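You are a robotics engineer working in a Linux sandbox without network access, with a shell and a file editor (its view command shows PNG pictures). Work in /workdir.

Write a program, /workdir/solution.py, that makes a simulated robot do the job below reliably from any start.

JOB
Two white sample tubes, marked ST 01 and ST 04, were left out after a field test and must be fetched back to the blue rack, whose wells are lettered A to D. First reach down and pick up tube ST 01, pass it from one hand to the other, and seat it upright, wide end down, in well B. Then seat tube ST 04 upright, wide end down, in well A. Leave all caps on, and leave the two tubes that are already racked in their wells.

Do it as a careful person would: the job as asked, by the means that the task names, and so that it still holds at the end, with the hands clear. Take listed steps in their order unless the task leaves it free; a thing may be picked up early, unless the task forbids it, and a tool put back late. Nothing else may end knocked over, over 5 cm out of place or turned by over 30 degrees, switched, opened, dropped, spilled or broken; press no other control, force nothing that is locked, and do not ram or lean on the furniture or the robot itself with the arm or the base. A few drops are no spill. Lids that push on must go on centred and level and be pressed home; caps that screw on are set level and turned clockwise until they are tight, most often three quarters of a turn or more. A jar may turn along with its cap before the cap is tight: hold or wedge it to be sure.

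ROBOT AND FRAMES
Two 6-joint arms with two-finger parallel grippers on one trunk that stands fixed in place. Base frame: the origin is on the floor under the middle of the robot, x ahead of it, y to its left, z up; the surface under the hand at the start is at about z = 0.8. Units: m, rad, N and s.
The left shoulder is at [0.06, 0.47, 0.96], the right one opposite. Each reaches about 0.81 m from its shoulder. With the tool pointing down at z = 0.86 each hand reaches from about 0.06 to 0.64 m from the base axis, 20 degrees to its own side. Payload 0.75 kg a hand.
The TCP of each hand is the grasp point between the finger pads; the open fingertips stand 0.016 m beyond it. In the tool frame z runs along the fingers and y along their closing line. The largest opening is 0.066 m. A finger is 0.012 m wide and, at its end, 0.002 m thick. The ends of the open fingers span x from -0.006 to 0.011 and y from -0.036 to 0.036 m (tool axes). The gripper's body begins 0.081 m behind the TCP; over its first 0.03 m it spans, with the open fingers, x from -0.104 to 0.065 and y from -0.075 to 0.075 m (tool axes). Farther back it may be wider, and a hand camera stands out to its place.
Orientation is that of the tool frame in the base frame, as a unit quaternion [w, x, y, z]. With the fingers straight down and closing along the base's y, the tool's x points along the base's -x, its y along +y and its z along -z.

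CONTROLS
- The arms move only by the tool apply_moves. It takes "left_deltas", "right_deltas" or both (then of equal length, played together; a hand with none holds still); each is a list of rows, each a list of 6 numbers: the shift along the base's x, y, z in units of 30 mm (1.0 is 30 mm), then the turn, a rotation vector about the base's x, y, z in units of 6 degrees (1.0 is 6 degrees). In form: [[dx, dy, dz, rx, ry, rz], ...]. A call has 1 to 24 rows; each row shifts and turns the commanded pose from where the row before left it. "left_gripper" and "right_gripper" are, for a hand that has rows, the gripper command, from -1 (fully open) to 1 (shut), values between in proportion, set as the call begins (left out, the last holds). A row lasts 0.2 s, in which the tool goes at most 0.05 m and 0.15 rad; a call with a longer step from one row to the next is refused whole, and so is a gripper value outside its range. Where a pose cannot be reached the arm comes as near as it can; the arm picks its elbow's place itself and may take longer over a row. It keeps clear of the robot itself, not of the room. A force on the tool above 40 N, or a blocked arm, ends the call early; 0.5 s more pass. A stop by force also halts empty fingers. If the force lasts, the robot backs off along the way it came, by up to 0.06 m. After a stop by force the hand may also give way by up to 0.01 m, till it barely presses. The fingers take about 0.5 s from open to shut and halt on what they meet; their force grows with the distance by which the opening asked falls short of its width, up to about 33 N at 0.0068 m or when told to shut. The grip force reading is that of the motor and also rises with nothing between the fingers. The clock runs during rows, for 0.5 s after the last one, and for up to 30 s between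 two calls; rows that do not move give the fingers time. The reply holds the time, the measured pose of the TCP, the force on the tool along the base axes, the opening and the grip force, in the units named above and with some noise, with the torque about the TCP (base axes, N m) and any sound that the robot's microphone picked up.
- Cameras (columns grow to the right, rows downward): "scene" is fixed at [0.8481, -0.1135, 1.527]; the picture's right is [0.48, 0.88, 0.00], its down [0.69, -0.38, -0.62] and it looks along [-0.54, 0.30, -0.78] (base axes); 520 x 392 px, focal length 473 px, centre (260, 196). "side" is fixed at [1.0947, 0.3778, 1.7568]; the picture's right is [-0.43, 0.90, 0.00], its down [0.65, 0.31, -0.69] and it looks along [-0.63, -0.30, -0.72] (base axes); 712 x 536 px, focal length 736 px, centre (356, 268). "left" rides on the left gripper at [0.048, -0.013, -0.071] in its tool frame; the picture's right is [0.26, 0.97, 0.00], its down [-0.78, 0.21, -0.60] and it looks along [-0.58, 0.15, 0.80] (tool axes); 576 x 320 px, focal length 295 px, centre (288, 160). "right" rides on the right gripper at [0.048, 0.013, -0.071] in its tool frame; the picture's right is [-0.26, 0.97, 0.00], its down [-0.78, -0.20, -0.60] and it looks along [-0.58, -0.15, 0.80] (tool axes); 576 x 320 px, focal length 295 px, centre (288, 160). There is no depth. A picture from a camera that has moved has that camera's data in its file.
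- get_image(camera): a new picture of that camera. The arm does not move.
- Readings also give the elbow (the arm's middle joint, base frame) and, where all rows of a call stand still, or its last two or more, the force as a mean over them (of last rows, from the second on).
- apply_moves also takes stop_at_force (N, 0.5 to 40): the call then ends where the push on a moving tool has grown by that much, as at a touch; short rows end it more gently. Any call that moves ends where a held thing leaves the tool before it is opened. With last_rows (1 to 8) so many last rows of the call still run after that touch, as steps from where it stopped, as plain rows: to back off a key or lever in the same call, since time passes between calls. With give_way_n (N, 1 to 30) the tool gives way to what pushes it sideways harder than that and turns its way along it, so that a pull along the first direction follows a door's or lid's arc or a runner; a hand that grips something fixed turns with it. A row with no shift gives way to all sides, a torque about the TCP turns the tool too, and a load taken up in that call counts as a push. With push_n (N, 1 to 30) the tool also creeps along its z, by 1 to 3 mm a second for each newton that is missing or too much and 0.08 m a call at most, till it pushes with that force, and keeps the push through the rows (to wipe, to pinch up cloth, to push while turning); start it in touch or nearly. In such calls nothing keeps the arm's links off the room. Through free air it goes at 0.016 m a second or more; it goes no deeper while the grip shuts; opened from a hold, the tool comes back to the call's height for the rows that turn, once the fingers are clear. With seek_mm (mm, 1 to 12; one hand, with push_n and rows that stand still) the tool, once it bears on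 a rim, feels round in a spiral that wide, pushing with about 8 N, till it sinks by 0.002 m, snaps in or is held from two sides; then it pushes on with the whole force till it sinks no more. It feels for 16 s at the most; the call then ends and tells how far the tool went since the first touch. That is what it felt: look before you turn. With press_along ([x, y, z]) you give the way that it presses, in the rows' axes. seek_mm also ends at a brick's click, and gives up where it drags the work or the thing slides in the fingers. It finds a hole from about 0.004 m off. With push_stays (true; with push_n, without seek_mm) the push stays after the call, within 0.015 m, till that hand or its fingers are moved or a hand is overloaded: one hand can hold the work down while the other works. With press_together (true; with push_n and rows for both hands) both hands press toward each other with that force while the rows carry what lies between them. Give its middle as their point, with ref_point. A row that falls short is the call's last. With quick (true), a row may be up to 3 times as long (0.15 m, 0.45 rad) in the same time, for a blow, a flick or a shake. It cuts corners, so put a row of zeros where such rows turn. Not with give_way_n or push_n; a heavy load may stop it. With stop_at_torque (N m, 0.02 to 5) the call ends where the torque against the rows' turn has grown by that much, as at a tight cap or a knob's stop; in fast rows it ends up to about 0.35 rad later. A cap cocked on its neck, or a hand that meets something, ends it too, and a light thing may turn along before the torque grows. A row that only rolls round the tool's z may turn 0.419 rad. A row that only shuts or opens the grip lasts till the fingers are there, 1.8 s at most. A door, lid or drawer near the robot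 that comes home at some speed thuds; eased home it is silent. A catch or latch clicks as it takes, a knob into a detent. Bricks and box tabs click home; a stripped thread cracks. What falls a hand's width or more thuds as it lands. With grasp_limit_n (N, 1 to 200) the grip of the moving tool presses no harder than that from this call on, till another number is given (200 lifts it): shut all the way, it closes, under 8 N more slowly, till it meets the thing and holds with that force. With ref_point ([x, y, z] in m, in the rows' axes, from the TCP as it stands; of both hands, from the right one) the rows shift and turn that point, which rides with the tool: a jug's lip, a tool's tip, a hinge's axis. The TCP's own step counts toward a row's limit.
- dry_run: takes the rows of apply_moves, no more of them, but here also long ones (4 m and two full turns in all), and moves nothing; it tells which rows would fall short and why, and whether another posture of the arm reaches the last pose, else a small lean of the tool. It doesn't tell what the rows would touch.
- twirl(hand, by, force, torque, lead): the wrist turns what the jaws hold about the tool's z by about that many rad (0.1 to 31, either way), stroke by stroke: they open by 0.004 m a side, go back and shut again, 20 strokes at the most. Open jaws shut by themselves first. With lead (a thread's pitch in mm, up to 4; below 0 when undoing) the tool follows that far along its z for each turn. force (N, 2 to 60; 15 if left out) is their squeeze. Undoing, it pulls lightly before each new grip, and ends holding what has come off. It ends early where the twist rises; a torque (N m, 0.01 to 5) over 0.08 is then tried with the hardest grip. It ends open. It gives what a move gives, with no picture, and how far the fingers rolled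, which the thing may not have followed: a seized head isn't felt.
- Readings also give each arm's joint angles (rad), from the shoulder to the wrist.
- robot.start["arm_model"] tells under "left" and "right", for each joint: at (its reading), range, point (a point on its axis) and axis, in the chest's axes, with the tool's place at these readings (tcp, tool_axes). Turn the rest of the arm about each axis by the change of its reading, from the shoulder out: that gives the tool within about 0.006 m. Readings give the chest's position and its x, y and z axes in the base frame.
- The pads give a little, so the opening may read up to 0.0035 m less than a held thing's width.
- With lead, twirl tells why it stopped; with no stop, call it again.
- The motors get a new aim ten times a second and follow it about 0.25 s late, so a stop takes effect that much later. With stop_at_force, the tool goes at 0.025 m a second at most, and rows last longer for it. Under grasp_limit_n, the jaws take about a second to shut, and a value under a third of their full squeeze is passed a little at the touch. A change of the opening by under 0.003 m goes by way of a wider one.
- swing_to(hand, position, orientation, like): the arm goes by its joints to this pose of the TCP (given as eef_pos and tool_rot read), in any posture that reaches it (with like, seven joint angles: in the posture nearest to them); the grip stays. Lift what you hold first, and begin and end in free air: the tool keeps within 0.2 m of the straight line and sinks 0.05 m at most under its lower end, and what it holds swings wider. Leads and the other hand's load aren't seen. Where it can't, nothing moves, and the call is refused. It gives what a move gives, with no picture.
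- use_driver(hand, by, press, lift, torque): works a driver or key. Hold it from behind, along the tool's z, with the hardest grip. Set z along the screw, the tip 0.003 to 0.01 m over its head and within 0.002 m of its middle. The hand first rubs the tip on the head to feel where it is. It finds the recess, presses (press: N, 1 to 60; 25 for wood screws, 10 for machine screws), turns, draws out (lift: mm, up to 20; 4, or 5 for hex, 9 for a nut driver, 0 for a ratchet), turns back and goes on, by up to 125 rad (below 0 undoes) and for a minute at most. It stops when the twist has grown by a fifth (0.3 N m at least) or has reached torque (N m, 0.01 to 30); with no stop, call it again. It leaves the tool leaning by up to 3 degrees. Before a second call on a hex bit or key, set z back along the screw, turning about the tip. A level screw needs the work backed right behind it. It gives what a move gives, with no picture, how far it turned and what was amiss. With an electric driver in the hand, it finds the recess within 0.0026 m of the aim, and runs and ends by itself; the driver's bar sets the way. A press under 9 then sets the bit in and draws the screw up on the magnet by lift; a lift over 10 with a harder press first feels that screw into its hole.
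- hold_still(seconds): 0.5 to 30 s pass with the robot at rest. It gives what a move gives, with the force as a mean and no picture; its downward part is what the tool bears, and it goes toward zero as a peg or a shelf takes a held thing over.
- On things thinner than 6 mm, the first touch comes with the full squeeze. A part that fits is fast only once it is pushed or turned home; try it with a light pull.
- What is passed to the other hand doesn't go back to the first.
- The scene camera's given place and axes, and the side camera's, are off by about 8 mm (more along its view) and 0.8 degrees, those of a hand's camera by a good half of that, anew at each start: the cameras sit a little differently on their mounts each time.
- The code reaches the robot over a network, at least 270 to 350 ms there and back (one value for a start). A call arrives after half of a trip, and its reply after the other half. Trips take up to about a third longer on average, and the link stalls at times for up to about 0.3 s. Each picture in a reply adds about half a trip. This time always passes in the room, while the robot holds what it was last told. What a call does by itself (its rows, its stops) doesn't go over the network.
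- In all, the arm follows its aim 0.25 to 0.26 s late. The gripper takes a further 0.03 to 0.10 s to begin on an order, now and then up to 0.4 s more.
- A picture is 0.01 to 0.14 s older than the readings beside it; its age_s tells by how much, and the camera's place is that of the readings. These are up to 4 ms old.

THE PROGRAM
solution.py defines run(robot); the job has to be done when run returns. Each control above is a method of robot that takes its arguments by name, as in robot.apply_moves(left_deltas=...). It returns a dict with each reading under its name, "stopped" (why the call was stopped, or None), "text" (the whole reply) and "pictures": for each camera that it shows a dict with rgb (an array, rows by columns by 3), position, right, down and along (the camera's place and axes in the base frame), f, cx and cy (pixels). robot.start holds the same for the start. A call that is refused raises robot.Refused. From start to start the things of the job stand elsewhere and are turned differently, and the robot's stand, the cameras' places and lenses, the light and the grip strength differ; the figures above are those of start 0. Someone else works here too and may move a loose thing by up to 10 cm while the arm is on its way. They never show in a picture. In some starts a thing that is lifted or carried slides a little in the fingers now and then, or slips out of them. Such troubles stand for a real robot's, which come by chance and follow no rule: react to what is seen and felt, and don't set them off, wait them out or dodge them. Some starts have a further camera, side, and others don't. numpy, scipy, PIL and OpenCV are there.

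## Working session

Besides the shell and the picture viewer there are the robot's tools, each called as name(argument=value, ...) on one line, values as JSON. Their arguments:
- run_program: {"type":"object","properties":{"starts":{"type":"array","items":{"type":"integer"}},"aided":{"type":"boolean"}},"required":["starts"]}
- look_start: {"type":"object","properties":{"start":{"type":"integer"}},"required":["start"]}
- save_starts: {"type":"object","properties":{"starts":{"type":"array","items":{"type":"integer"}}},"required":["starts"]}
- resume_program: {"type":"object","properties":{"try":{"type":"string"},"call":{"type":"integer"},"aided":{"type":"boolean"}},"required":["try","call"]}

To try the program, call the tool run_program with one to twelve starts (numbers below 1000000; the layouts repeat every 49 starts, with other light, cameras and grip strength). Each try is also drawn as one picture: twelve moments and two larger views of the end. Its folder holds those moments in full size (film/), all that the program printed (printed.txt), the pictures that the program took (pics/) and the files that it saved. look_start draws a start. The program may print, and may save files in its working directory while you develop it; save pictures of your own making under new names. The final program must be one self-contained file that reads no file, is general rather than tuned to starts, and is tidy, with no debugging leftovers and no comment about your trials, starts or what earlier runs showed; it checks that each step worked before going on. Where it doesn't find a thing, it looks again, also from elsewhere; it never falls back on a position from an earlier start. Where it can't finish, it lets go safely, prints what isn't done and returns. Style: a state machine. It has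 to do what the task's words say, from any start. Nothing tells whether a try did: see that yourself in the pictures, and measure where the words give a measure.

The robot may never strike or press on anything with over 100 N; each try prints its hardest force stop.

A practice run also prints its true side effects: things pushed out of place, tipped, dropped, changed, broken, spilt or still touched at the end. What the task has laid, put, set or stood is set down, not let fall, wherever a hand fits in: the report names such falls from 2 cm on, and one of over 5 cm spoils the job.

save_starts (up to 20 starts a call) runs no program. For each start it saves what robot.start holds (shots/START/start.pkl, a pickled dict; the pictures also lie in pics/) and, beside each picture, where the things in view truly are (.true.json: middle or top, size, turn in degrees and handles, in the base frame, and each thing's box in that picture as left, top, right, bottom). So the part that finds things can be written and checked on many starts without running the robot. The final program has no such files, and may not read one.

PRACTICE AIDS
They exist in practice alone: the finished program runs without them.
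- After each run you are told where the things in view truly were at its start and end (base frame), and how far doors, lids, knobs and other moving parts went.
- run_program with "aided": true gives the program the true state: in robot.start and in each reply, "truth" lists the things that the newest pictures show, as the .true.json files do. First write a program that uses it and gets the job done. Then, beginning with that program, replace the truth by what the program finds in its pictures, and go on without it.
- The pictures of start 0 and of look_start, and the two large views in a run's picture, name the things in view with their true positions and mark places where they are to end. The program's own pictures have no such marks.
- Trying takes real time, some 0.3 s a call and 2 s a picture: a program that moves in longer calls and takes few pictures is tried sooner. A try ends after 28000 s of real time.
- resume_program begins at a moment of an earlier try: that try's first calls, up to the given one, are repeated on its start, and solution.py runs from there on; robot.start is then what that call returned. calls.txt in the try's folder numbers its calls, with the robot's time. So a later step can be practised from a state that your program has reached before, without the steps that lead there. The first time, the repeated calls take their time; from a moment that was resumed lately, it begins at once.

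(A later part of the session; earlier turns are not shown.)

```bash
cd /workdir; cat dev/p3_arm.py
```

```text
# ------------------------------------------------------------------------- arms

UPPER_ARM, CROOK = np.hypot(0.3, 0.06), np.arctan2(0.06, 0.3)
FOREARM, HAND_LENGTH = 0.3, 0.1997
LEVEL_TOOL = about(1, np.pi / 2)  # fingers along the base's x, camera underneath
JOINT_WEIGHTS = np.array([0.5, 0.45, 0.35, 0.12, 0.2, 0.08])
SHOULDER = np.eye(6)[1]
LEAD_LIMITS = np.array([[-0.7, -3.8, -1.8], [0.7, 0.5, 1.2]]) * DEG  # of waist, shoulder and elbow
FLAW_DOUBT = np.diag(np.r_[np.array([1.0, 0.4, 0.5, 2.1, 1.9, 2.0]) * DEG, [0.007] * 3] ** 2)
FULL_OPENING, NARROW_OPENING, LEAST_HOLD = 0.066, 0.04, 0.007
FINGER_SPHERES = np.array([
    (0.004, 0.001, 0.011, 0.005), (0.003, 0.003, 0.001, 0.008), (-0.003, 0.006, -0.013, 0.008),
    (0.010, 0.006, -0.013, 0.008), (-0.005, 0.008, -0.028, 0.011), (0.012, 0.008, -0.028, 0.011),
    (-0.009, 0.012, -0.046, 0.014), (0.015, 0.012, -0.046, 0.014), (0.003, 0.014, -0.068, 0.022)])
PALM_SPHERES = np.vstack(
    [rod((x, -0.06, -0.098), (x, 0.06, -0.098), 0.021, 6) for x in (-0.008, 0.02, 0.048)]
    + [rod((-0.083, 0, -0.105), (-0.035, 0, -0.105), 0.031, 3), rod((0, 0, -0.13), (0, 0, -0.2), 0.042, 3)])


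class Arm:
    """The kinematics of one arm; joint positions come singly or in rows."""

    def __init__(self, name, start):
        model = start["arm_model"][name]
        side = 1 if name == "right" else -1
        self.signs = np.array([side, 1, 1, side, 1, side])
        self.stated_shoulder = np.add(start["chest position"], model["point"][1])
        self.limits = np.delete(model["range"], 2, 0).T + [[0.1], [-0.1]]
        self.flaws = np.zeros(9)  # how far the six joints and the shoulder's place are off their readings

    @property
    def shoulder(self):
        return self.stated_shoulder + self.flaws[6:]

    def links(self, joints):
        """The elbow's place and the tool's pose."""
        waist, shoulder, elbow, twist, bend, roll = ((joints + self.flaws[:6]) * self.signs).T
        plane = about(2, waist)
        corner = self.shoulder + UPPER_ARM * (plane @ about(1, shoulder + CROOK))[..., 2]
        forearm = plane @ about(1, shoulder + elbow - np.pi / 2)
        axes = forearm @ about(0, twist) @ about(1, bend) @ about(0, roll) @ LEVEL_TOOL
        return corner, Pose(corner + FOREARM * forearm[..., 0] + HAND_LENGTH * axes[..., 2], axes)

    def tool_at(self, joints):
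        return self.links(joints)[1]

    def stretch(self, tools):
        return length(tools.at(-HAND_LENGTH) - self.shoulder)

    def span(self, a, b):
        """How far the tool goes and turns at most on the way between two joint positions."""
        tools = self.tool_at(np.linspace(a, b, 11))
        return 10 * length(tools[:-1].step_to(tools[1:]).reshape(-1, 2, 3)).max(0)

    def solve(self, tools, near=np.zeros(6)):
        """Joint positions for a row of tool poses, the wrist nearest to near; NaN where out of reach."""
        wrist, stretch = tools.at(-HAND_LENGTH) - self.shoulder, self.stretch(tools)
        reachable = (stretch > 0.15) & (stretch < UPPER_ARM + FOREARM - 0.004)
        stretch = np.where(reachable, stretch, FOREARM)
        waist, rise = np.arctan2(wrist[:, 1], wrist[:, 0]), np.arctan2(wrist[:, 2], length(wrist[:, :2]))
        spread = UPPER_ARM ** 2 - FOREARM ** 2
        shoulder = np.pi / 2 - rise - np.arccos((stretch ** 2 + spread) / (2 * UPPER_ARM * stretch)) - CROOK
        slope = np.arccos((stretch ** 2 - spread) / (2 * FOREARM * stretch)) - rise
        rest = transposed(about(2, waist) @ about(1, slope)) @ tools.R @ LEVEL_TOOL.T
        options = self.signs * np.array([np.column_stack([
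            waist, shoulder, slope + np.pi / 2 - shoulder, np.arctan2(s * rest[:, 1, 0], -s * rest[:, 2, 0]),
            s * np.arccos(np.clip(rest[:, 0, 0], -1, 1)), np.arctan2(s * rest[:, 0, 1], s * rest[:, 0, 2])])
            for s in (1, -1)]) - self.flaws[:6]
        allowed = reachable & ((options > self.limits[0]) & (options < self.limits[1])).all(2)
        best = np.where(allowed, np.abs(options - near)[..., 3:] @ [1, 0, 0.5], np.inf).argmin(0)
        return np.where(allowed.any(0)[:, None], options[best, np.arange(len(best))], np.nan)

    def refine(self, joints, goal, free_axis):
        """Joint positions near these that give the tool this pose. Where a straight wrist
        would have to spin round for it, the turn about the free axis is let go."""
        weights = np.eye(6)
        weights[3:, 3:] = 0.15 * (np.eye(3) - 0.9 * np.outer(free_axis, free_axis))
        start, damping = joints, 0.003 ** 2
        for _ in range(4):
            tool = self.tool_at(joints)
            slopes = weights @ tool.step_to(self.tool_at(joints + 1e-5 * np.eye(6))).T / 1e-5
            step = np.linalg.solve(slopes.T @ slopes + damping * np.eye(6),
                                   slopes.T @ weights @ tool.step_to(goal) + damping * (start - joints))
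            joints = np.clip(joints + step * min(1, 0.4 / (np.abs(step).max() + 1e-9)), *self.limits)
        return joints

    def straight_path(self, joints, step, free_axis, pace):
        """Joint positions that take the tool through this shift and turn, about a pace apart."""
        start, path = self.tool_at(joints), [joints]
        count = int(max(length(step[:3]) / pace, length(step[3:]) / 0.05)) + 1
        for part in np.arange(1, count + 1) / count:
            path.append(self.refine(path[-1], start.nudged(part * step, start.p), free_axis))


class Hand(Arm):
    """An arm as it truly is, with its gripper and camera: what is known of it, and how to move it."""

    def __init__(self, robot, name):
        super().__init__(name, robot.start)
        self.robot, self.name, self.other = robot, name, None
        self.motors = Arm(name, robot.start)  # the arm as its motors tell it
        self.doubt = FLAW_DOUBT
        self.misfit = Pose()  # what the flaws leave unexplained in the present posture
        self.load = None      # the pose of a held tube in the tool frame
        self.update(robot.start)
        self.aim, self.aim_known = self.joints, False  # the joint positions that are commanded
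        self.mount = self.stated_mount = self.read.inverse() @ View(robot.start["pictures"][name]).camera
        self.mount_support = 0
        self.open_view = self.view(robot.start["pictures"][name])

    def update(self, reply):
        w, x, y, z = reply[self.name + "_tool_rot"]
        self.read = Pose(reply[self.name + "_eef_pos"], Rotation.from_quat([x, y, z, w]).as_matrix())
        self.joints = np.delete(reply[self.name + "_joint angles"], 2)
        self.opening = reply[self.name + "_width"]

    @property
    def tool(self):
        return self.read @ self.motors.tool_at(self.joints).inverse() @ self.tool_at(self.joints) @ self.misfit

    @property
    def held(self):
        return self.tool @ self.load

    def correct(self, camera, marks, noise):
        """Learns the arm's flaws from its camera's true pose, as found from marks at known places."""
        true_tool = camera @ self.mount.inverse()
        local, self.misfit = true_tool.local(marks), Pose()
        moves = self.tool_at(self.joints + 1e-5 * np.eye(6)).point(local) - self.tool_at(self.joints).point(local)
        slopes = np.hstack([moves.reshape(6, -1).T / 1e-5, np.tile(np.eye(3), (len(marks), 1))])
        gain = np.linalg.solve(slopes @ self.doubt @ slopes.T + noise ** 2 * np.eye(marks.size), slopes @ self.doubt).T
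        self.flaws = self.flaws + gain @ (marks - self.tool.point(local)).ravel()
        self.doubt = self.doubt - gain @ slopes @ self.doubt + 0.01 * FLAW_DOUBT
        self.misfit = self.tool.inverse() @ true_tool

    def view(self, picture):
        """A picture of the hand's camera, placed by where it shows the fingers, and these masked."""
        view = View(picture)
        self.read = view.camera @ self.stated_mount.inverse()
        if self.mount_support < 0.85 and self.opening > FULL_OPENING - 0.003:
            fit = fit_fingers(view, self.read, self.opening)
            if fit.support > max(self.mount_support, 0.5):
                self.mount, self.mount_support = fit.pose.inverse() @ view.camera, fit.support
        view.camera = self.tool @ self.mount
        for side in (-1, 1):
            view.hide(self.tool.point(finger_corners(side, self.opening)), 3)
        return view

    # The room that the arm takes up.

    def spheres(self, joints, opening=None, loaded=True):
        finger = FINGER_SPHERES + [0, (opening or self.opening) / 2, 0, 0]
        parts = [finger, finger * [1, -1, 1, 1], PALM_SPHERES]
        if self.load and loaded:
            parts.append(placed(self.load, TUBE_SPHERES))
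        elbow, tool = self.links(joints)
        forearm = rod(tool.at(-HAND_LENGTH), elbow, 0.04, 8)[..., 1:, :]
        return np.concatenate([placed(tool, np.vstack(parts)), forearm], -2)

    def clearance(self, joints, obstacles, opening=None, loaded=True):
        """For rows of joint positions: the least gap to the obstacles."""
        spheres = self.spheres(joints, opening, loaded)
        flat = spheres.reshape(-1, 4)
        gaps = (cdist(flat[:, :3], obstacles[:, :3]) - obstacles[:, 3]).min(1) - flat[:, 3]
        return gaps.reshape(spheres.shape[:2]).min(1)

    def route(self, goal, obstacles):
        """Corners of a path in joint space from here to the goal that keeps clear, or None."""
        ends = np.array([self.joints, goal])
        tools, end_gaps = self.tool_at(ends), self.clearance(ends, obstacles)

        def is_clear(a, b, margin):
            path = np.linspace(a, b, int(np.abs(b - a) @ JOINT_WEIGHTS / 0.025) + 3)
            needed = end_gaps - 0.003 + 0.25 * cdist(self.tool_at(path).p, tools.p)
            return (self.clearance(path, obstacles) > np.minimum(needed.min(1), margin)).all()

        def ways_out(i, margin):
            count = 40
            shifts = (np.outer(RANDOM.uniform(0, 0.25, count), UP) + RANDOM.normal(size=(count, 3)) * [0.04, 0.04, 0]
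                      - np.outer(RANDOM.uniform(0, 0.1, count), tools[i].axis))
            corners = self.solve(tools[i].shifted(shifts), ends[i])
            return np.array([ends[i]] + [c for c in corners if np.isfinite(c[0]) and is_clear(ends[i], c, margin)])

        for margin in (0.05, 0.035, 0.02):
            if is_clear(*ends, margin):
                return ends
            firsts, lasts = ways_out(0, margin), ways_out(1, margin)
            firsts_w, lasts_w, ends_w = (joints * JOINT_WEIGHTS for joints in (firsts, lasts, ends))
            lengths = cdist(firsts_w, ends_w[:1]) + cdist(firsts_w, lasts_w) + cdist(ends_w[1:], lasts_w)
            order = np.argsort(lengths, axis=None)
            for i, j in zip(*np.unravel_index(np.r_[order[:60], order[60::8]], lengths.shape)):
                if is_clear(firsts[i], lasts[j], margin):
                    return np.array([ends[0], firsts[i], lasts[j], goal])[[True, i > 0, j > 0, True]]
        return None

    # Moving.

    def take_reply(self, reply):
        for hand in (self, self.other):
            hand.update(reply)
        if reply["stopped"] or "out of reach" in reply["text"]:
            self.aim, self.aim_known = self.joints, False
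        for hand in (self, self.other):
            if hand.load and hand.opening < LEAST_HOLD:
                hand.load = None
                raise Setback(f"the tube has left the {hand.name} hand")
        if reply["stopped"]:
            raise Setback(f"the {self.name} arm was stopped: {reply['stopped']}")

    def command(self, rows, **options):
        self.take_reply(self.robot.apply_moves(**{self.name + "_deltas": np.round(rows, 4).tolist()}, **options))

    def play(self, aims):
        """Aims at these joint positions in turn, a row each, and comes to rest."""
        tools = self.motors.tool_at(np.vstack([self.aim, aims, aims[-1]]))
        rows = tools[:-1].step_to(tools[1:]) / np.repeat([0.03, 6 * DEG], 3)
        self.aim = aims[-1]
        for part in np.array_split(rows, -(-len(rows) // 24)):
            self.command(part)
            if not np.array_equal(self.aim, aims[-1]):
                break

    def shoulder_lead(self, joints, change):
        """By how much the shoulder's aim must lead for it to turn this way against its friction."""
        reach = length((self.tool_at(joints).p - self.shoulder)[:2])
        return -0.35 * DEG if change > 0 else -4.4 * DEG * reach

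    def travel(self, goal):
        """Goes evenly to these joint positions: by rows where the wrist stays bent, else by swings."""
        aim = goal + SHOULDER * self.shoulder_lead(goal, goal[1] - self.joints[1])
        self.misfit = Pose()
        if self.aim_known and min(self.aim[4] * np.sign(aim[4]), abs(aim[4])) > 20 * DEG:
            self.ease(aim)
        else:
            for joints in np.linspace(self.aim, aim, int(self.span(self.aim, aim)[0] / 0.15) + 2)[1:]:
                self.swing(joints)
        if length(self.tool.p - self.tool_at(goal).p) > 0.035:
            raise Setback(f"the {self.name} arm did not arrive")

    def ease(self, aim):
        shift, angle = self.span(self.aim, aim)
        count = max(shift / (0.018 if self.load else 0.028), angle / 0.1, np.abs(aim - self.aim).max() / 0.12)
        evenly = np.linspace(0, 1, int(1.2 * count) + 2)[1:]
        self.play(self.aim + np.outer(0.7 * evenly + 0.15 * (1 - np.cos(np.pi * evenly)), aim - self.aim))

    def swing(self, aim):
        tool = self.motors.tool_at(aim)
        x, y, z, w = Rotation.from_matrix(tool.R).as_quat().tolist()
        try:
            reply = self.robot.swing_to(hand=self.name, position=tool.p.tolist(), orientation=[w, x, y, z],
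                                        like=np.insert(aim, 2, 0).tolist())
        except self.robot.Refused:
            self.ease(aim)
        else:
            self.aim, self.aim_known = aim, True
            self.take_reply(reply)

    def glide(self, goal, free_axis=UP, pace=0.01, across=0.004, along=0.004):
        """Goes straight to a tool pose, till the tool, or the foot of its tube, is within these
        misses across and along the free axis. It never pushes hard."""
        marks = np.array([self.load.p, self.load.at(0.08)] if self.load else [(0, 0, 0), (0.08, 0, 0)])
        for attempt in range(6):
            step = self.tool.step_to(goal)
            misses = goal.point(marks) - self.tool.point(marks)
            level = abs(step[:3] @ free_axis) < along
            if level and (length(np.cross(misses, free_axis)) < [across, across + 0.0012]).all():
                return
            if attempt:
                step[3:] -= (step[3:] @ free_axis) * free_axis
                step[:3] -= level * (step[:3] @ free_axis) * free_axis
            path = self.straight_path(self.joints, step, free_axis, pace)
            lead, change = self.aim - self.joints, path[-1, 1] - path[0, 1]
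            if abs(change) > 0.2 * DEG:
                wanted = self.shoulder_lead(path[0], change)
                lead[1] = max(lead[1], wanted) if change > 0 else min(lead[1], wanted)
            if self.aim_known:
                lead[:3] = np.clip(lead[:3], *LEAD_LIMITS)
            self.play(path + lead)
        if length(self.tool.p - goal.p) > 0.015:
            raise Setback(f"the {self.name} hand did not get to its place")

    def open(self, opening=FULL_OPENING):
        self.load = None
        if abs(self.opening - opening) > 0.004:
            self.command(np.zeros((3, 6)), **{self.name + "_gripper": 1 - 2 * opening / FULL_OPENING})

    def close(self):
        """Shuts the fingers, and tells whether they have met something as thick as a tube."""
        self.command(np.zeros((5, 6)), **{self.name + "_gripper": 1.0})
        return LEAST_HOLD < self.opening < 0.03
```

```bash
cd /workdir; cat dev/p2_label.py; cat dev/p4_plan.py; cat dev/p5_world.py
```

```text
# ----------------------------------------------------------------------- labels
# Pen strokes of a label in mm: along the tube from its foot, and round it.

LABEL_STROKES = [
    [(113.0, -3.2), (111.3, -4.5), (108.2, -4.5), (106.1, -2.9), (106.8, -1.0), (111.8, 0.8), (113.0, 2.7),
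     (111.3, 4.5), (107.6, 4.5), (105.6, 2.9)],
    [(114.9, -4.4), (122.5, -4.4)], [(118.7, -4.4), (118.7, 4.5)],
    [(131.5, -4.6), (133.4, -3.6), (134.2, 0), (133.4, 3.6), (131.5, 4.6), (129.5, 3.6), (128.7, 0),
     (129.5, -3.6), (131.5, -4.6)]]
DIGIT_STROKES = {
    "ST 01": [[(137.4, -3.0), (140.0, -4.5), (140.1, 4.4)], [(137.3, 4.4), (142.8, 4.4)]],
    "ST 04": [[(141.3, 4.5), (141.3, -4.5), (136.5, 2.4), (143.2, 2.4)]]}
LABEL_ALONG, LABEL_ROUND = np.arange(98, 150, 0.5), np.arange(-11, 11.1, 0.5)
LABEL_HEIGHT = 0.124


def draw_label(strokes, blur):
    """A label's ink on the unrolled shaft, blurred by so many mm round and along it."""
    canvas = np.zeros((len(LABEL_ROUND) * 12, len(LABEL_ALONG) * 4), np.float32)
    corner = [LABEL_ALONG[0] - 0.19, 3 * LABEL_ROUND[0] - 0.69]
    cv2.polylines(canvas, [((np.array(s) - corner) * 8).round().astype(np.int32) for s in strokes], False, 1, 9)
    return gaussian_filter(cv2.resize(canvas, None, fx=0.25, fy=0.25, interpolation=cv2.INTER_AREA), 2 * blur)


def levelled(image):
    return image - gaussian_filter1d(image, 16, axis=-1, mode="reflect")


def read_label(view, pose):
    """The name on a tube and how sure that is (1 is beyond doubt); (None, 0) if no label faces
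    the camera; None if the picture is too poor to tell."""
    toward, side = facing(pose.at(LABEL_HEIGHT), pose.axis, view.camera.p)
    angles = LABEL_ROUND[:, None, None] / 1000 / SHAFT_RADIUS
    pixels = view.project(pose.at(LABEL_ALONG / 1000)
                          + SHAFT_RADIUS * (np.cos(angles) * toward + np.sin(angles) * side))
    colours, seen = view.sample(pixels)
    footprint = np.array([0.5 / np.median(length(np.diff(pixels, axis=k))) for k in (0, 1)])
    if seen.mean() < 0.97 or footprint.max() > 2.6:
        return None
    ink = levelled(-np.log(colours.mean(-1) + 20))
    labels = levelled(np.array([draw_label(LABEL_STROKES + strokes, 0.2 + 0.5 * footprint)
                                for strokes in DIGIT_STROKES.values()]))
    rows, best, leaning = len(LABEL_ROUND), 0, 0
    for down, along in itertools.product(range(-19, 20), range(-6, 7)):
        weight = np.cos(angles[:, 0]) * (np.abs(LABEL_ROUND - down / 2) < 6)[:, None]
        first, second = (weight * np.roll(labels[:, rows - down:2 * rows - down], along, 2)).reshape(2, -1)
        shown = (weight * ink).ravel()
        match = max(shown @ unit(first), shown @ unit(second)) / (length(shown) + 1e-9)
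        if match > best:
            shared, telling = np.linalg.lstsq(np.column_stack([first + second, second - first]), shown, None)[0]
            best, leaning = match, telling / shared
    sureness = ramp(best - 0.76, 0.12) * ramp(abs(leaning) - 0.35, 0.4)
    if not sureness:
        return None if best > 0.6 or footprint.max() > 2 else (None, 0)
    return list(DIGIT_STROKES)[int(leaning > 0)], sureness

# ------------------------------------------------------------- choosing postures

GRIP_POINT = np.array([0.003, 0, -0.003])  # where a tube's axis passes between the pads
STAND_OFF = 0.085
RELEASE_OPENING = 0.04


def side_grip(height, pitch):
    """The tool, in a tube's frame, that holds it at this height with the fingers pitched down."""
    axes = about(1, pitch) @ LEVEL_TOOL
    return Pose(height * UP - axes @ GRIP_POINT, axes)


def side_grips(height_costs, pitches):
    """Grips, each with a cost, among those that keep the cap off the gripper's body."""
    return [(side_grip(height, pitch * DEG), cost + 0.015 * abs(pitch - 22))
            for (height, cost), pitch in itertools.product(height_costs.items(), pitches)
            if (TUBE_LENGTH - height) * np.sin(pitch * DEG) < 0.055]


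def squared(grip):
    """The grip, turned about the tube so that the fingers close along the tube frame's y."""
    return Pose(R=about(2, np.arctan2(grip.R[0, 1], grip.R[1, 1]))) @ grip


def backward(tools, tube):
    """The direction in which the hand draws away from a tube."""
    return unit(np.cross(tube.axis, tools.R[..., 1]))


def posture_costs(hand, tools, shifts, obstacles, opening=FULL_OPENING, loaded=False):
    """How awkward each of a row of tool poses is, together with these shifts of it."""
    joints = hand.solve(tools)
    postures = [joints] + [hand.solve(tools.shifted(shift), joints) for shift in shifts]
    stretch = np.array([hand.stretch(tools.shifted(shift)) for shift in [0, *shifts]])
    costs = (0.3 * np.abs(joints[:, 3]) + 0.1 * np.abs(joints[:, 5])
             + 0.5 * np.max([np.abs(other - joints)[:, 3] for other in postures], 0)
             + 25 * np.maximum(stretch.max(0) - 0.56, 0) + 10 * np.maximum(0.25 - stretch.min(0), 0))
    costs[np.isnan(costs)] = np.inf
    rows = np.isfinite(costs)
    if rows.any():
        gaps = np.min([hand.clearance(posture[rows], obstacles, opening, loaded) for posture in postures], 0)
        costs[rows] += np.where(gaps > 0.002, 1500 * np.maximum(0.05 - gaps, 0) ** 2, np.inf)
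    return costs


def best_stance(hand, tube, grip, obstacles, opening=FULL_OPENING, rise=0.05):
    """The best side from which to have a tube in this grip: its cost and the tool's pose."""
    x, y, _ = -tube.local(hand.shoulder)
    tools = tube @ Pose(R=about(2, np.arctan2(y, x) + np.arange(0, 360, 5) * DEG)) @ squared(grip)
    back = STAND_OFF * backward(tools, tube)
    costs = posture_costs(hand, tools, [back / 2, back, rise * UP], obstacles, opening)
    return costs.min(), tools[np.argmin(costs)]


def meeting_place(giver, taker_grip, obstacles, tubes):
    """The giver's tool pose for passing its tube on: low, roomy and easy for both arms."""
    taker, count = giver.other, 1500
    feet = RANDOM.uniform([0.28, -0.18, TABLE_Z + 0.04], [0.52, 0.18, TABLE_Z + 0.26], (count, 3))
    across = np.arctan2(*(taker.shoulder - giver.shoulder)[1::-1])
    headings = across + RANDOM.uniform(-40, 40, count) * DEG
    costs, tools = 4 * feet[:, 2], {}
    for hand, grip, heading in ((giver, squared(giver.load.inverse()), headings),
                                (taker, taker_grip, headings + np.pi + RANDOM.uniform(-35, 35, count) * DEG)):
        tools[hand] = Pose(feet, about(2, heading)) @ grip
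        costs += posture_costs(hand, tools[hand], [STAND_OFF * backward(tools[hand], Pose())], obstacles,
                               loaded=hand is giver)
    costs += 8 * np.maximum(0.15 - cdist(feet[:, :2], [tube.p[:2] for tube in tubes]).min(1), 0)
    if not np.isfinite(costs.min()):
        raise Setback("there is no room to pass the tube")
    return tools[giver][np.argmin(costs)]


def lookouts(hand, points, appeal, obstacles, blockers):
    """Joint positions, best first, from which the hand's camera sees these points.

    appeal rates a row of places for the camera; blockers are spheres that it cannot see through.
    """
    count, sample = 12000, hand.open_view
    axes = (about(2, RANDOM.uniform(-np.pi, np.pi, count)) @ about(1, RANDOM.uniform(35, 115, count) * DEG)
            @ about(0, RANDOM.normal(0, 20, count) * DEG) @ LEVEL_TOOL)
    aims = sample.rays(RANDOM.uniform([0.7, 0.35], [1.4, 1.3], (count, 2)) * sample.centre) @ sample.camera.R
    tools = Pose(points.mean(0), axes) @ hand.mount.shifted(-hand.mount.p) @ Pose(
        -aims * RANDOM.uniform(0.16, 0.42, (count, 1))) @ hand.mount.inverse()
    joints = hand.solve(tools)
    rows = np.isfinite(joints[:, 0]) & (tools.p[:, 2] > TABLE_Z + 0.17) & (tools.p[:, 0] > WORK_AREA[0, 0])
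    joints, tools = joints[rows], tools[rows]
    cameras = tools @ hand.mount
    pixels = sample.project(sample.camera.point(cameras.local(points).reshape(-1, 3)))
    in_view = np.mean([sample.sample(pixels + nudge)[1] for nudge in ((20, 0), (-20, 0), (0, 20), (0, -20))], 0)
    scores = (appeal(cameras.p) + 10 * in_view.reshape(len(joints), -1).mean(1)
              - 0.8 * length((joints - hand.joints) * JOINT_WEIGHTS) - 0.15 * np.abs(joints[:, [3, 5]]).sum(1)
              - 15 * np.maximum(hand.stretch(tools) - 0.56, 0) - 0.6 * ramp(0.4 - np.abs(joints[:, 4]), 0.2))
    best = np.argsort(-scores)[:250]
    if not len(best):
        return []
    sights = np.linspace(cameras.p[best, None], points, 16, axis=2)
    blocked = (cdist(sights.reshape(-1, 3), blockers[:, :3]) < blockers[:, 3] + 0.008).any(1)
    gaps = hand.clearance(joints[best], obstacles)
    scores = scores[best] - 4 * blocked.reshape(sights.shape[:3]).any(2).mean(1) - 60 * np.maximum(0.06 - gaps, 0)
    best = best[[i for i in np.argsort(-scores) if gaps[i] > 0.035][:4]]
    return hand.joints_for(tools[best])

# ------------------------------------------------------------------- the world

SIDES = about(2, np.arange(0, 360, 10) * DEG)[..., 0]
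TRUNK_SPHERES = rod((0, 0, 0.85), (0, 0, 1.5), 0.05, 12)


class Tube:
    """One of the two tubes that were left out."""

    def __init__(self, pose):
        self.resting, self.holder, self.name = pose, None, None
        self.votes = dict.fromkeys(DIGIT_STROKES, 0.0)
        self.sides_seen = np.zeros(len(SIDES), bool)

    @property
    def pose(self):
        return self.holder.held if self.holder else self.resting

    def sides_facing(self, eyes):
        """For each of a row of camera places, the sides of the tube on which it could read a label."""
        sights = self.pose.local(eyes) - LABEL_HEIGHT * UP
        return unit(sights * [1, 1, 0]) @ SIDES.T > np.cos(45 * DEG)

    def note_label(self, view, seen):
        reading = read_label(view, seen)
        if reading and reading[0]:
            self.votes[reading[0]] += reading[1]
        elif reading:
            self.sides_seen |= self.sides_facing(view.camera.p[None])[0]


class World:
    """What is known of the rack, the tubes and the cameras, and the ways to find out more."""

    def __init__(self, robot):
        self.robot = robot
        self.hands = left, right = Hand(robot, "left"), Hand(robot, "right")
        left.other, right.other = right, left
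        self.fixed = {name: View(picture).camera for name, picture in robot.start["pictures"].items()
                      if name not in ("left", "right")}
        self.rack, self.tubes = None, []

    def picture(self, camera):
        return self.robot.get_image(camera=camera)["pictures"][camera]

    def fixed_view(self, name):
        view = View(self.picture(name))
        view.camera = self.fixed[name]
        return view

    def hand_view(self, hand):
        return hand.view(self.picture(hand.name))

    # What is in the way.

    def standing_about(self, but=None):
        """The poses of the tubes that no hand holds."""
        racked = [well_pose(self.rack, letter) for letter in "CD"] if self.rack else []
        return racked + [tube.pose for tube in self.tubes if tube is not but and not tube.holder]

    def things(self, but=None):
        """Spheres that cover the robot's trunk, the rack and the tubes that no hand holds."""
        parts = [TRUNK_SPHERES] + [rod(hand.shoulder - 0.12 * UP, hand.shoulder, 0.075, 3) for hand in self.hands]
        parts += [placed(pose, TUBE_SPHERES) for pose in self.standing_about(but)]
        return np.vstack(parts + ([placed(self.rack, RACK_SPHERES)] if self.rack else []))

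    def obstacles(self, hand, but=None):
        """All that this hand has to keep clear of, except for one tube."""
        other = hand.other
        return np.vstack([self.things(but), rod(other.shoulder, other.links(other.joints)[0], 0.05, 6),
                          other.spheres(other.joints, loaded=not (but and but.holder))])

    def unblocked(self, view, target, owner=None, but=None):
        """The view, masked where an arm or a tube is in front of the target point."""
        parts = [hand.spheres(hand.joints, loaded=not (but and but.holder))
                 for hand in self.hands if hand is not owner]
        parts += [placed(pose, TUBE_SPHERES[1:]) for pose in self.standing_about(but)]
        return view.without(np.vstack(parts), target)

    # Going places.

    def go(self, hand, goals):
        """Takes the hand to the first of these joint positions to which there is a clear way."""
        for goal in goals:
            corners = hand.route(goal, self.obstacles(hand)) if np.isfinite(goal).all() else None
            if corners is not None:
                hand.travel(corners)
                return True
        return False

    def park(self, hand):
        """Takes the hand up and aside, near to its own shoulder."""
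        inward = -np.sign(hand.shoulder[1])
        tools = Pose(hand.shoulder + [[0.3, 0.08 * inward, 0.17], [0.28, 0, 0.22]],
                     about(2, 15 * DEG * inward) @ about(1, 60 * DEG) @ LEVEL_TOOL)
        return length(hand.tool.p - tools.p).min() < 0.04 or self.go(hand, hand.solve(tools))

    def look_at(self, hand, points, appeal, but=None, keep_off=np.zeros((0, 4))):
        """Takes the hand to where its camera has a good view of these points."""
        return self.go(hand, lookouts(hand, points, appeal, np.vstack([self.obstacles(hand), keep_off]),
                                      self.blockers(hand, but)))

    def blockers(self, hand, but):
        spheres = self.obstacles(hand, but)
        return spheres[spheres[:, 2] > TABLE_Z + 0.05]

    # The rack.

    def find_rack(self, views):
        """Looks for the rack anywhere in these views, and ties the fixed cameras among them to it."""
        def occupancy(view, rack):
            wells = [well_pose(rack, letter) for letter in WELL_Y]
            return tube_likeness(view, np.array([well.at(TUBE_MIDDLE) for well in wells]), np.tile(rack.axis, (4, 1)))

        fits = [(name, fit) for name, view in views.items() for fit in search_rack(view)]
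        if not fits:
            return False
        if self.rack:
            heading = self.rack.R[:, 0]
        else:
            heading = sum(fit.pose.R[:, 0] * (fit.found + 30 * occupancy(views[name], fit.pose) @ [-1, -1, 1, 1])
                          for name, fit in fits)
        fits = [(name, fit) for name, fit in fits if fit.pose.R[:, 0] @ heading > 0]
        if not fits:
            return False
        most = max(fit.found for _, fit in fits)
        leader = next(fit.pose for _, fit in fits if fit.found == most)
        fits = [(name, fit.pose) for name, fit in fits if length(fit.pose.p - leader.p) < 0.06]
        x, y, _ = np.mean([pose.p for _, pose in fits], 0)
        forward = np.mean([pose.R[:, 0] for _, pose in fits], 0)
        self.rack = Pose((x, y, TABLE_Z), about(2, np.arctan2(forward[1], forward[0])))
        for name, pose in fits:
            if name in self.fixed and self.tie_to_rack(views[name]):
                self.fixed[name] = views[name].camera
        return True

    def tie_to_rack(self, view, hand=None, shift=0.012, tilt=0.5 * DEG):
        """Corrects a view's camera, and the hand that bears it, by where it shows the rack."""
        fit = fit_rack(self.unblocked(view, self.rack.p, hand), self.rack, view.camera.p, shift, tilt)
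        if fit:
            view.camera = self.rack @ fit.pose.inverse() @ view.camera
            if hand:
                hand.error = hand.read.inverse() @ view.camera @ hand.mount.inverse()
        return fit

    # The tubes.

    def sight_tubes(self, view, unsure):
        """The standing tubes in a view, as pairs of a pose and a merit, but for those in C and D."""
        grid = np.mgrid[slice(*WORK_AREA[:, 0], 0.004), slice(*WORK_AREA[:, 1], 0.004)].reshape(2, -1).T
        middles = np.insert(grid, 2, TABLE_Z + TUBE_MIDDLE, 1) + RANDOM.normal(size=(len(grid), 1)) * unsure * UP
        axes = unit(UP + RANDOM.normal(size=middles.shape) * unsure * 3)
        fits = search_tubes(view, middles, axes, slack_of((0.01, 0.01, 0.003 + unsure), 0.7 * DEG + 3 * unsure), 7)
        return [(Pose((*fit.pose.at(TUBE_MIDDLE)[:2], TABLE_Z)), fit.merit) for fit in fits]

    def take_stock(self, sightings):
        """Matches sightings to the tubes; tells whether both are now accounted for."""
        taken = [well_pose(self.rack, letter).p for letter in "CD"]
        groups = []
        for pose, merit in sorted(sightings, key=lambda sighting: -sighting[1]):
            if length((pose.p - taken)[:, :2]).min() > 0.035:
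                near = [group for group in groups if length(group[0].at(TUBE_MIDDLE) - pose.at(TUBE_MIDDLE)) < 0.035]
                if near:
                    near[0][1] += merit
                else:
                    groups.append([pose, merit])
        free = [tube for tube in self.tubes if not tube.holder]
        wanted = len(free) if self.tubes else 2
        poses = [self.settled(pose) for pose, _ in sorted(groups, key=lambda group: -group[1])[:wanted]]
        if len(poses) < wanted:
            return False
        for tube in list(free):
            gaps = [length(pose.p - tube.pose.p) for pose in poses]
            if min(gaps) < 0.025:
                tube.resting = poses.pop(np.argmin(gaps))
                free.remove(tube)
        if len(poses) == 2:
            self.tubes = [Tube(pose) for pose in poses]
        elif poses:
            free[0].resting = poses[0]
            free[0].sides_seen[:] = False
        return True

    def settled(self, pose):
        """A tube that is seen upright over a well stands on the well's floor."""
        for well in (well_pose(self.rack, letter) for letter in "AB"):
            if pose.axis[2] > 0.99 and length((pose.p - well.p)[:2]) < 0.012:
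                return well
        return pose

    def spot(self, view, tube, shift, tilt, owner=None):
        """Where a view shows this tube, near its expected place; None if it does not."""
        middle = tube.pose.at(TUBE_MIDDLE)
        fit = track_tube([self.unblocked(view, middle, owner, tube)], tube.pose, shift, tilt)
        if not fit:
            return None
        sight = unit(fit.pose.at(TUBE_MIDDLE) - view.camera.p)
        for other in self.standing_about(tube):
            if length(fit.pose.p - other.p) < min(0.04, length(fit.pose.p - tube.pose.p)):
                return None
        return fit.pose

    def sight_with(self, hand, tube, shift, tilt):
        """Corrects a hand by where its own camera shows a tube that it does not hold."""
        view = self.hand_view(hand)
        seen = self.spot(view, tube, shift, tilt, hand)
        if seen:
            hand.correct(seen, tube.pose)
        return view, seen

    def read_labels(self, view, owner=None):
        for tube in self.tubes:
            distance = length(tube.pose.at(TUBE_MIDDLE) - view.camera.p)
            if view.look(tube.pose.at(LABEL_HEIGHT)[None])[1].all():
                seen = (self.spot(view, tube, 0.01 + 0.03 * distance, 3 * DEG, owner) if owner
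                        else self.spot(view, tube, 0.004, 0.5 * DEG))
                if seen:
                    tube.note_label(self.unblocked(view, seen.at(TUBE_MIDDLE), owner, tube), seen)

    def name_tubes(self):
        """Names both tubes once the labels read so far leave no doubt."""
        names = list(DIGIT_STROKES)
        first, second = (tube.votes[names[0]] - tube.votes[names[1]] for tube in self.tubes)
        if abs(first - second) >= 1:
            for tube, name in zip(self.tubes, names if first > second else names[::-1]):
                tube.name = name
        return self.tubes[0].name is not None

    def check_grip(self, hand):
        """Updates how far the tube has slid between the fingers, from the hand's own camera."""
        view = self.hand_view(hand)
        view.image[..., 3] = 1
        slide = slide_of(view, hand.held)
        if slide is not None:
            hand.load = hand.load @ Pose(slide * UP)

    def measure_at_well(self, hand, tube, well, shift, tilt):
        """Finds the tube relative to the rack, from two cameras that agree on it."""
        views = []
        for name in (hand.other.name, *self.fixed):
            owner = None if name in self.fixed else hand.other
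            view = self.hand_view(owner) if owner else self.fixed_view(name)
            if self.tie_to_rack(view, owner, *((0.012, 2.5 * DEG) if owner else (0.002, 0.1 * DEG))):
                view = self.unblocked(view, tube.pose.at(0.15), owner, tube)
                hide_near_wall(view, well)
                views.append(view)
            elif not owner and rack_likeness(view, Pose(self.rack.p[None], self.rack.R))[0] < 0.3:
                raise Setback("the rack has been moved")
            fit = len(views) > 1 and track_tube(views, tube.pose, shift, tilt)
            if fit and sum(shows_tube(view, fit.pose) for view in views) > 1:
                return fit.pose
        raise Setback("the tube cannot be made out at the rack")
```

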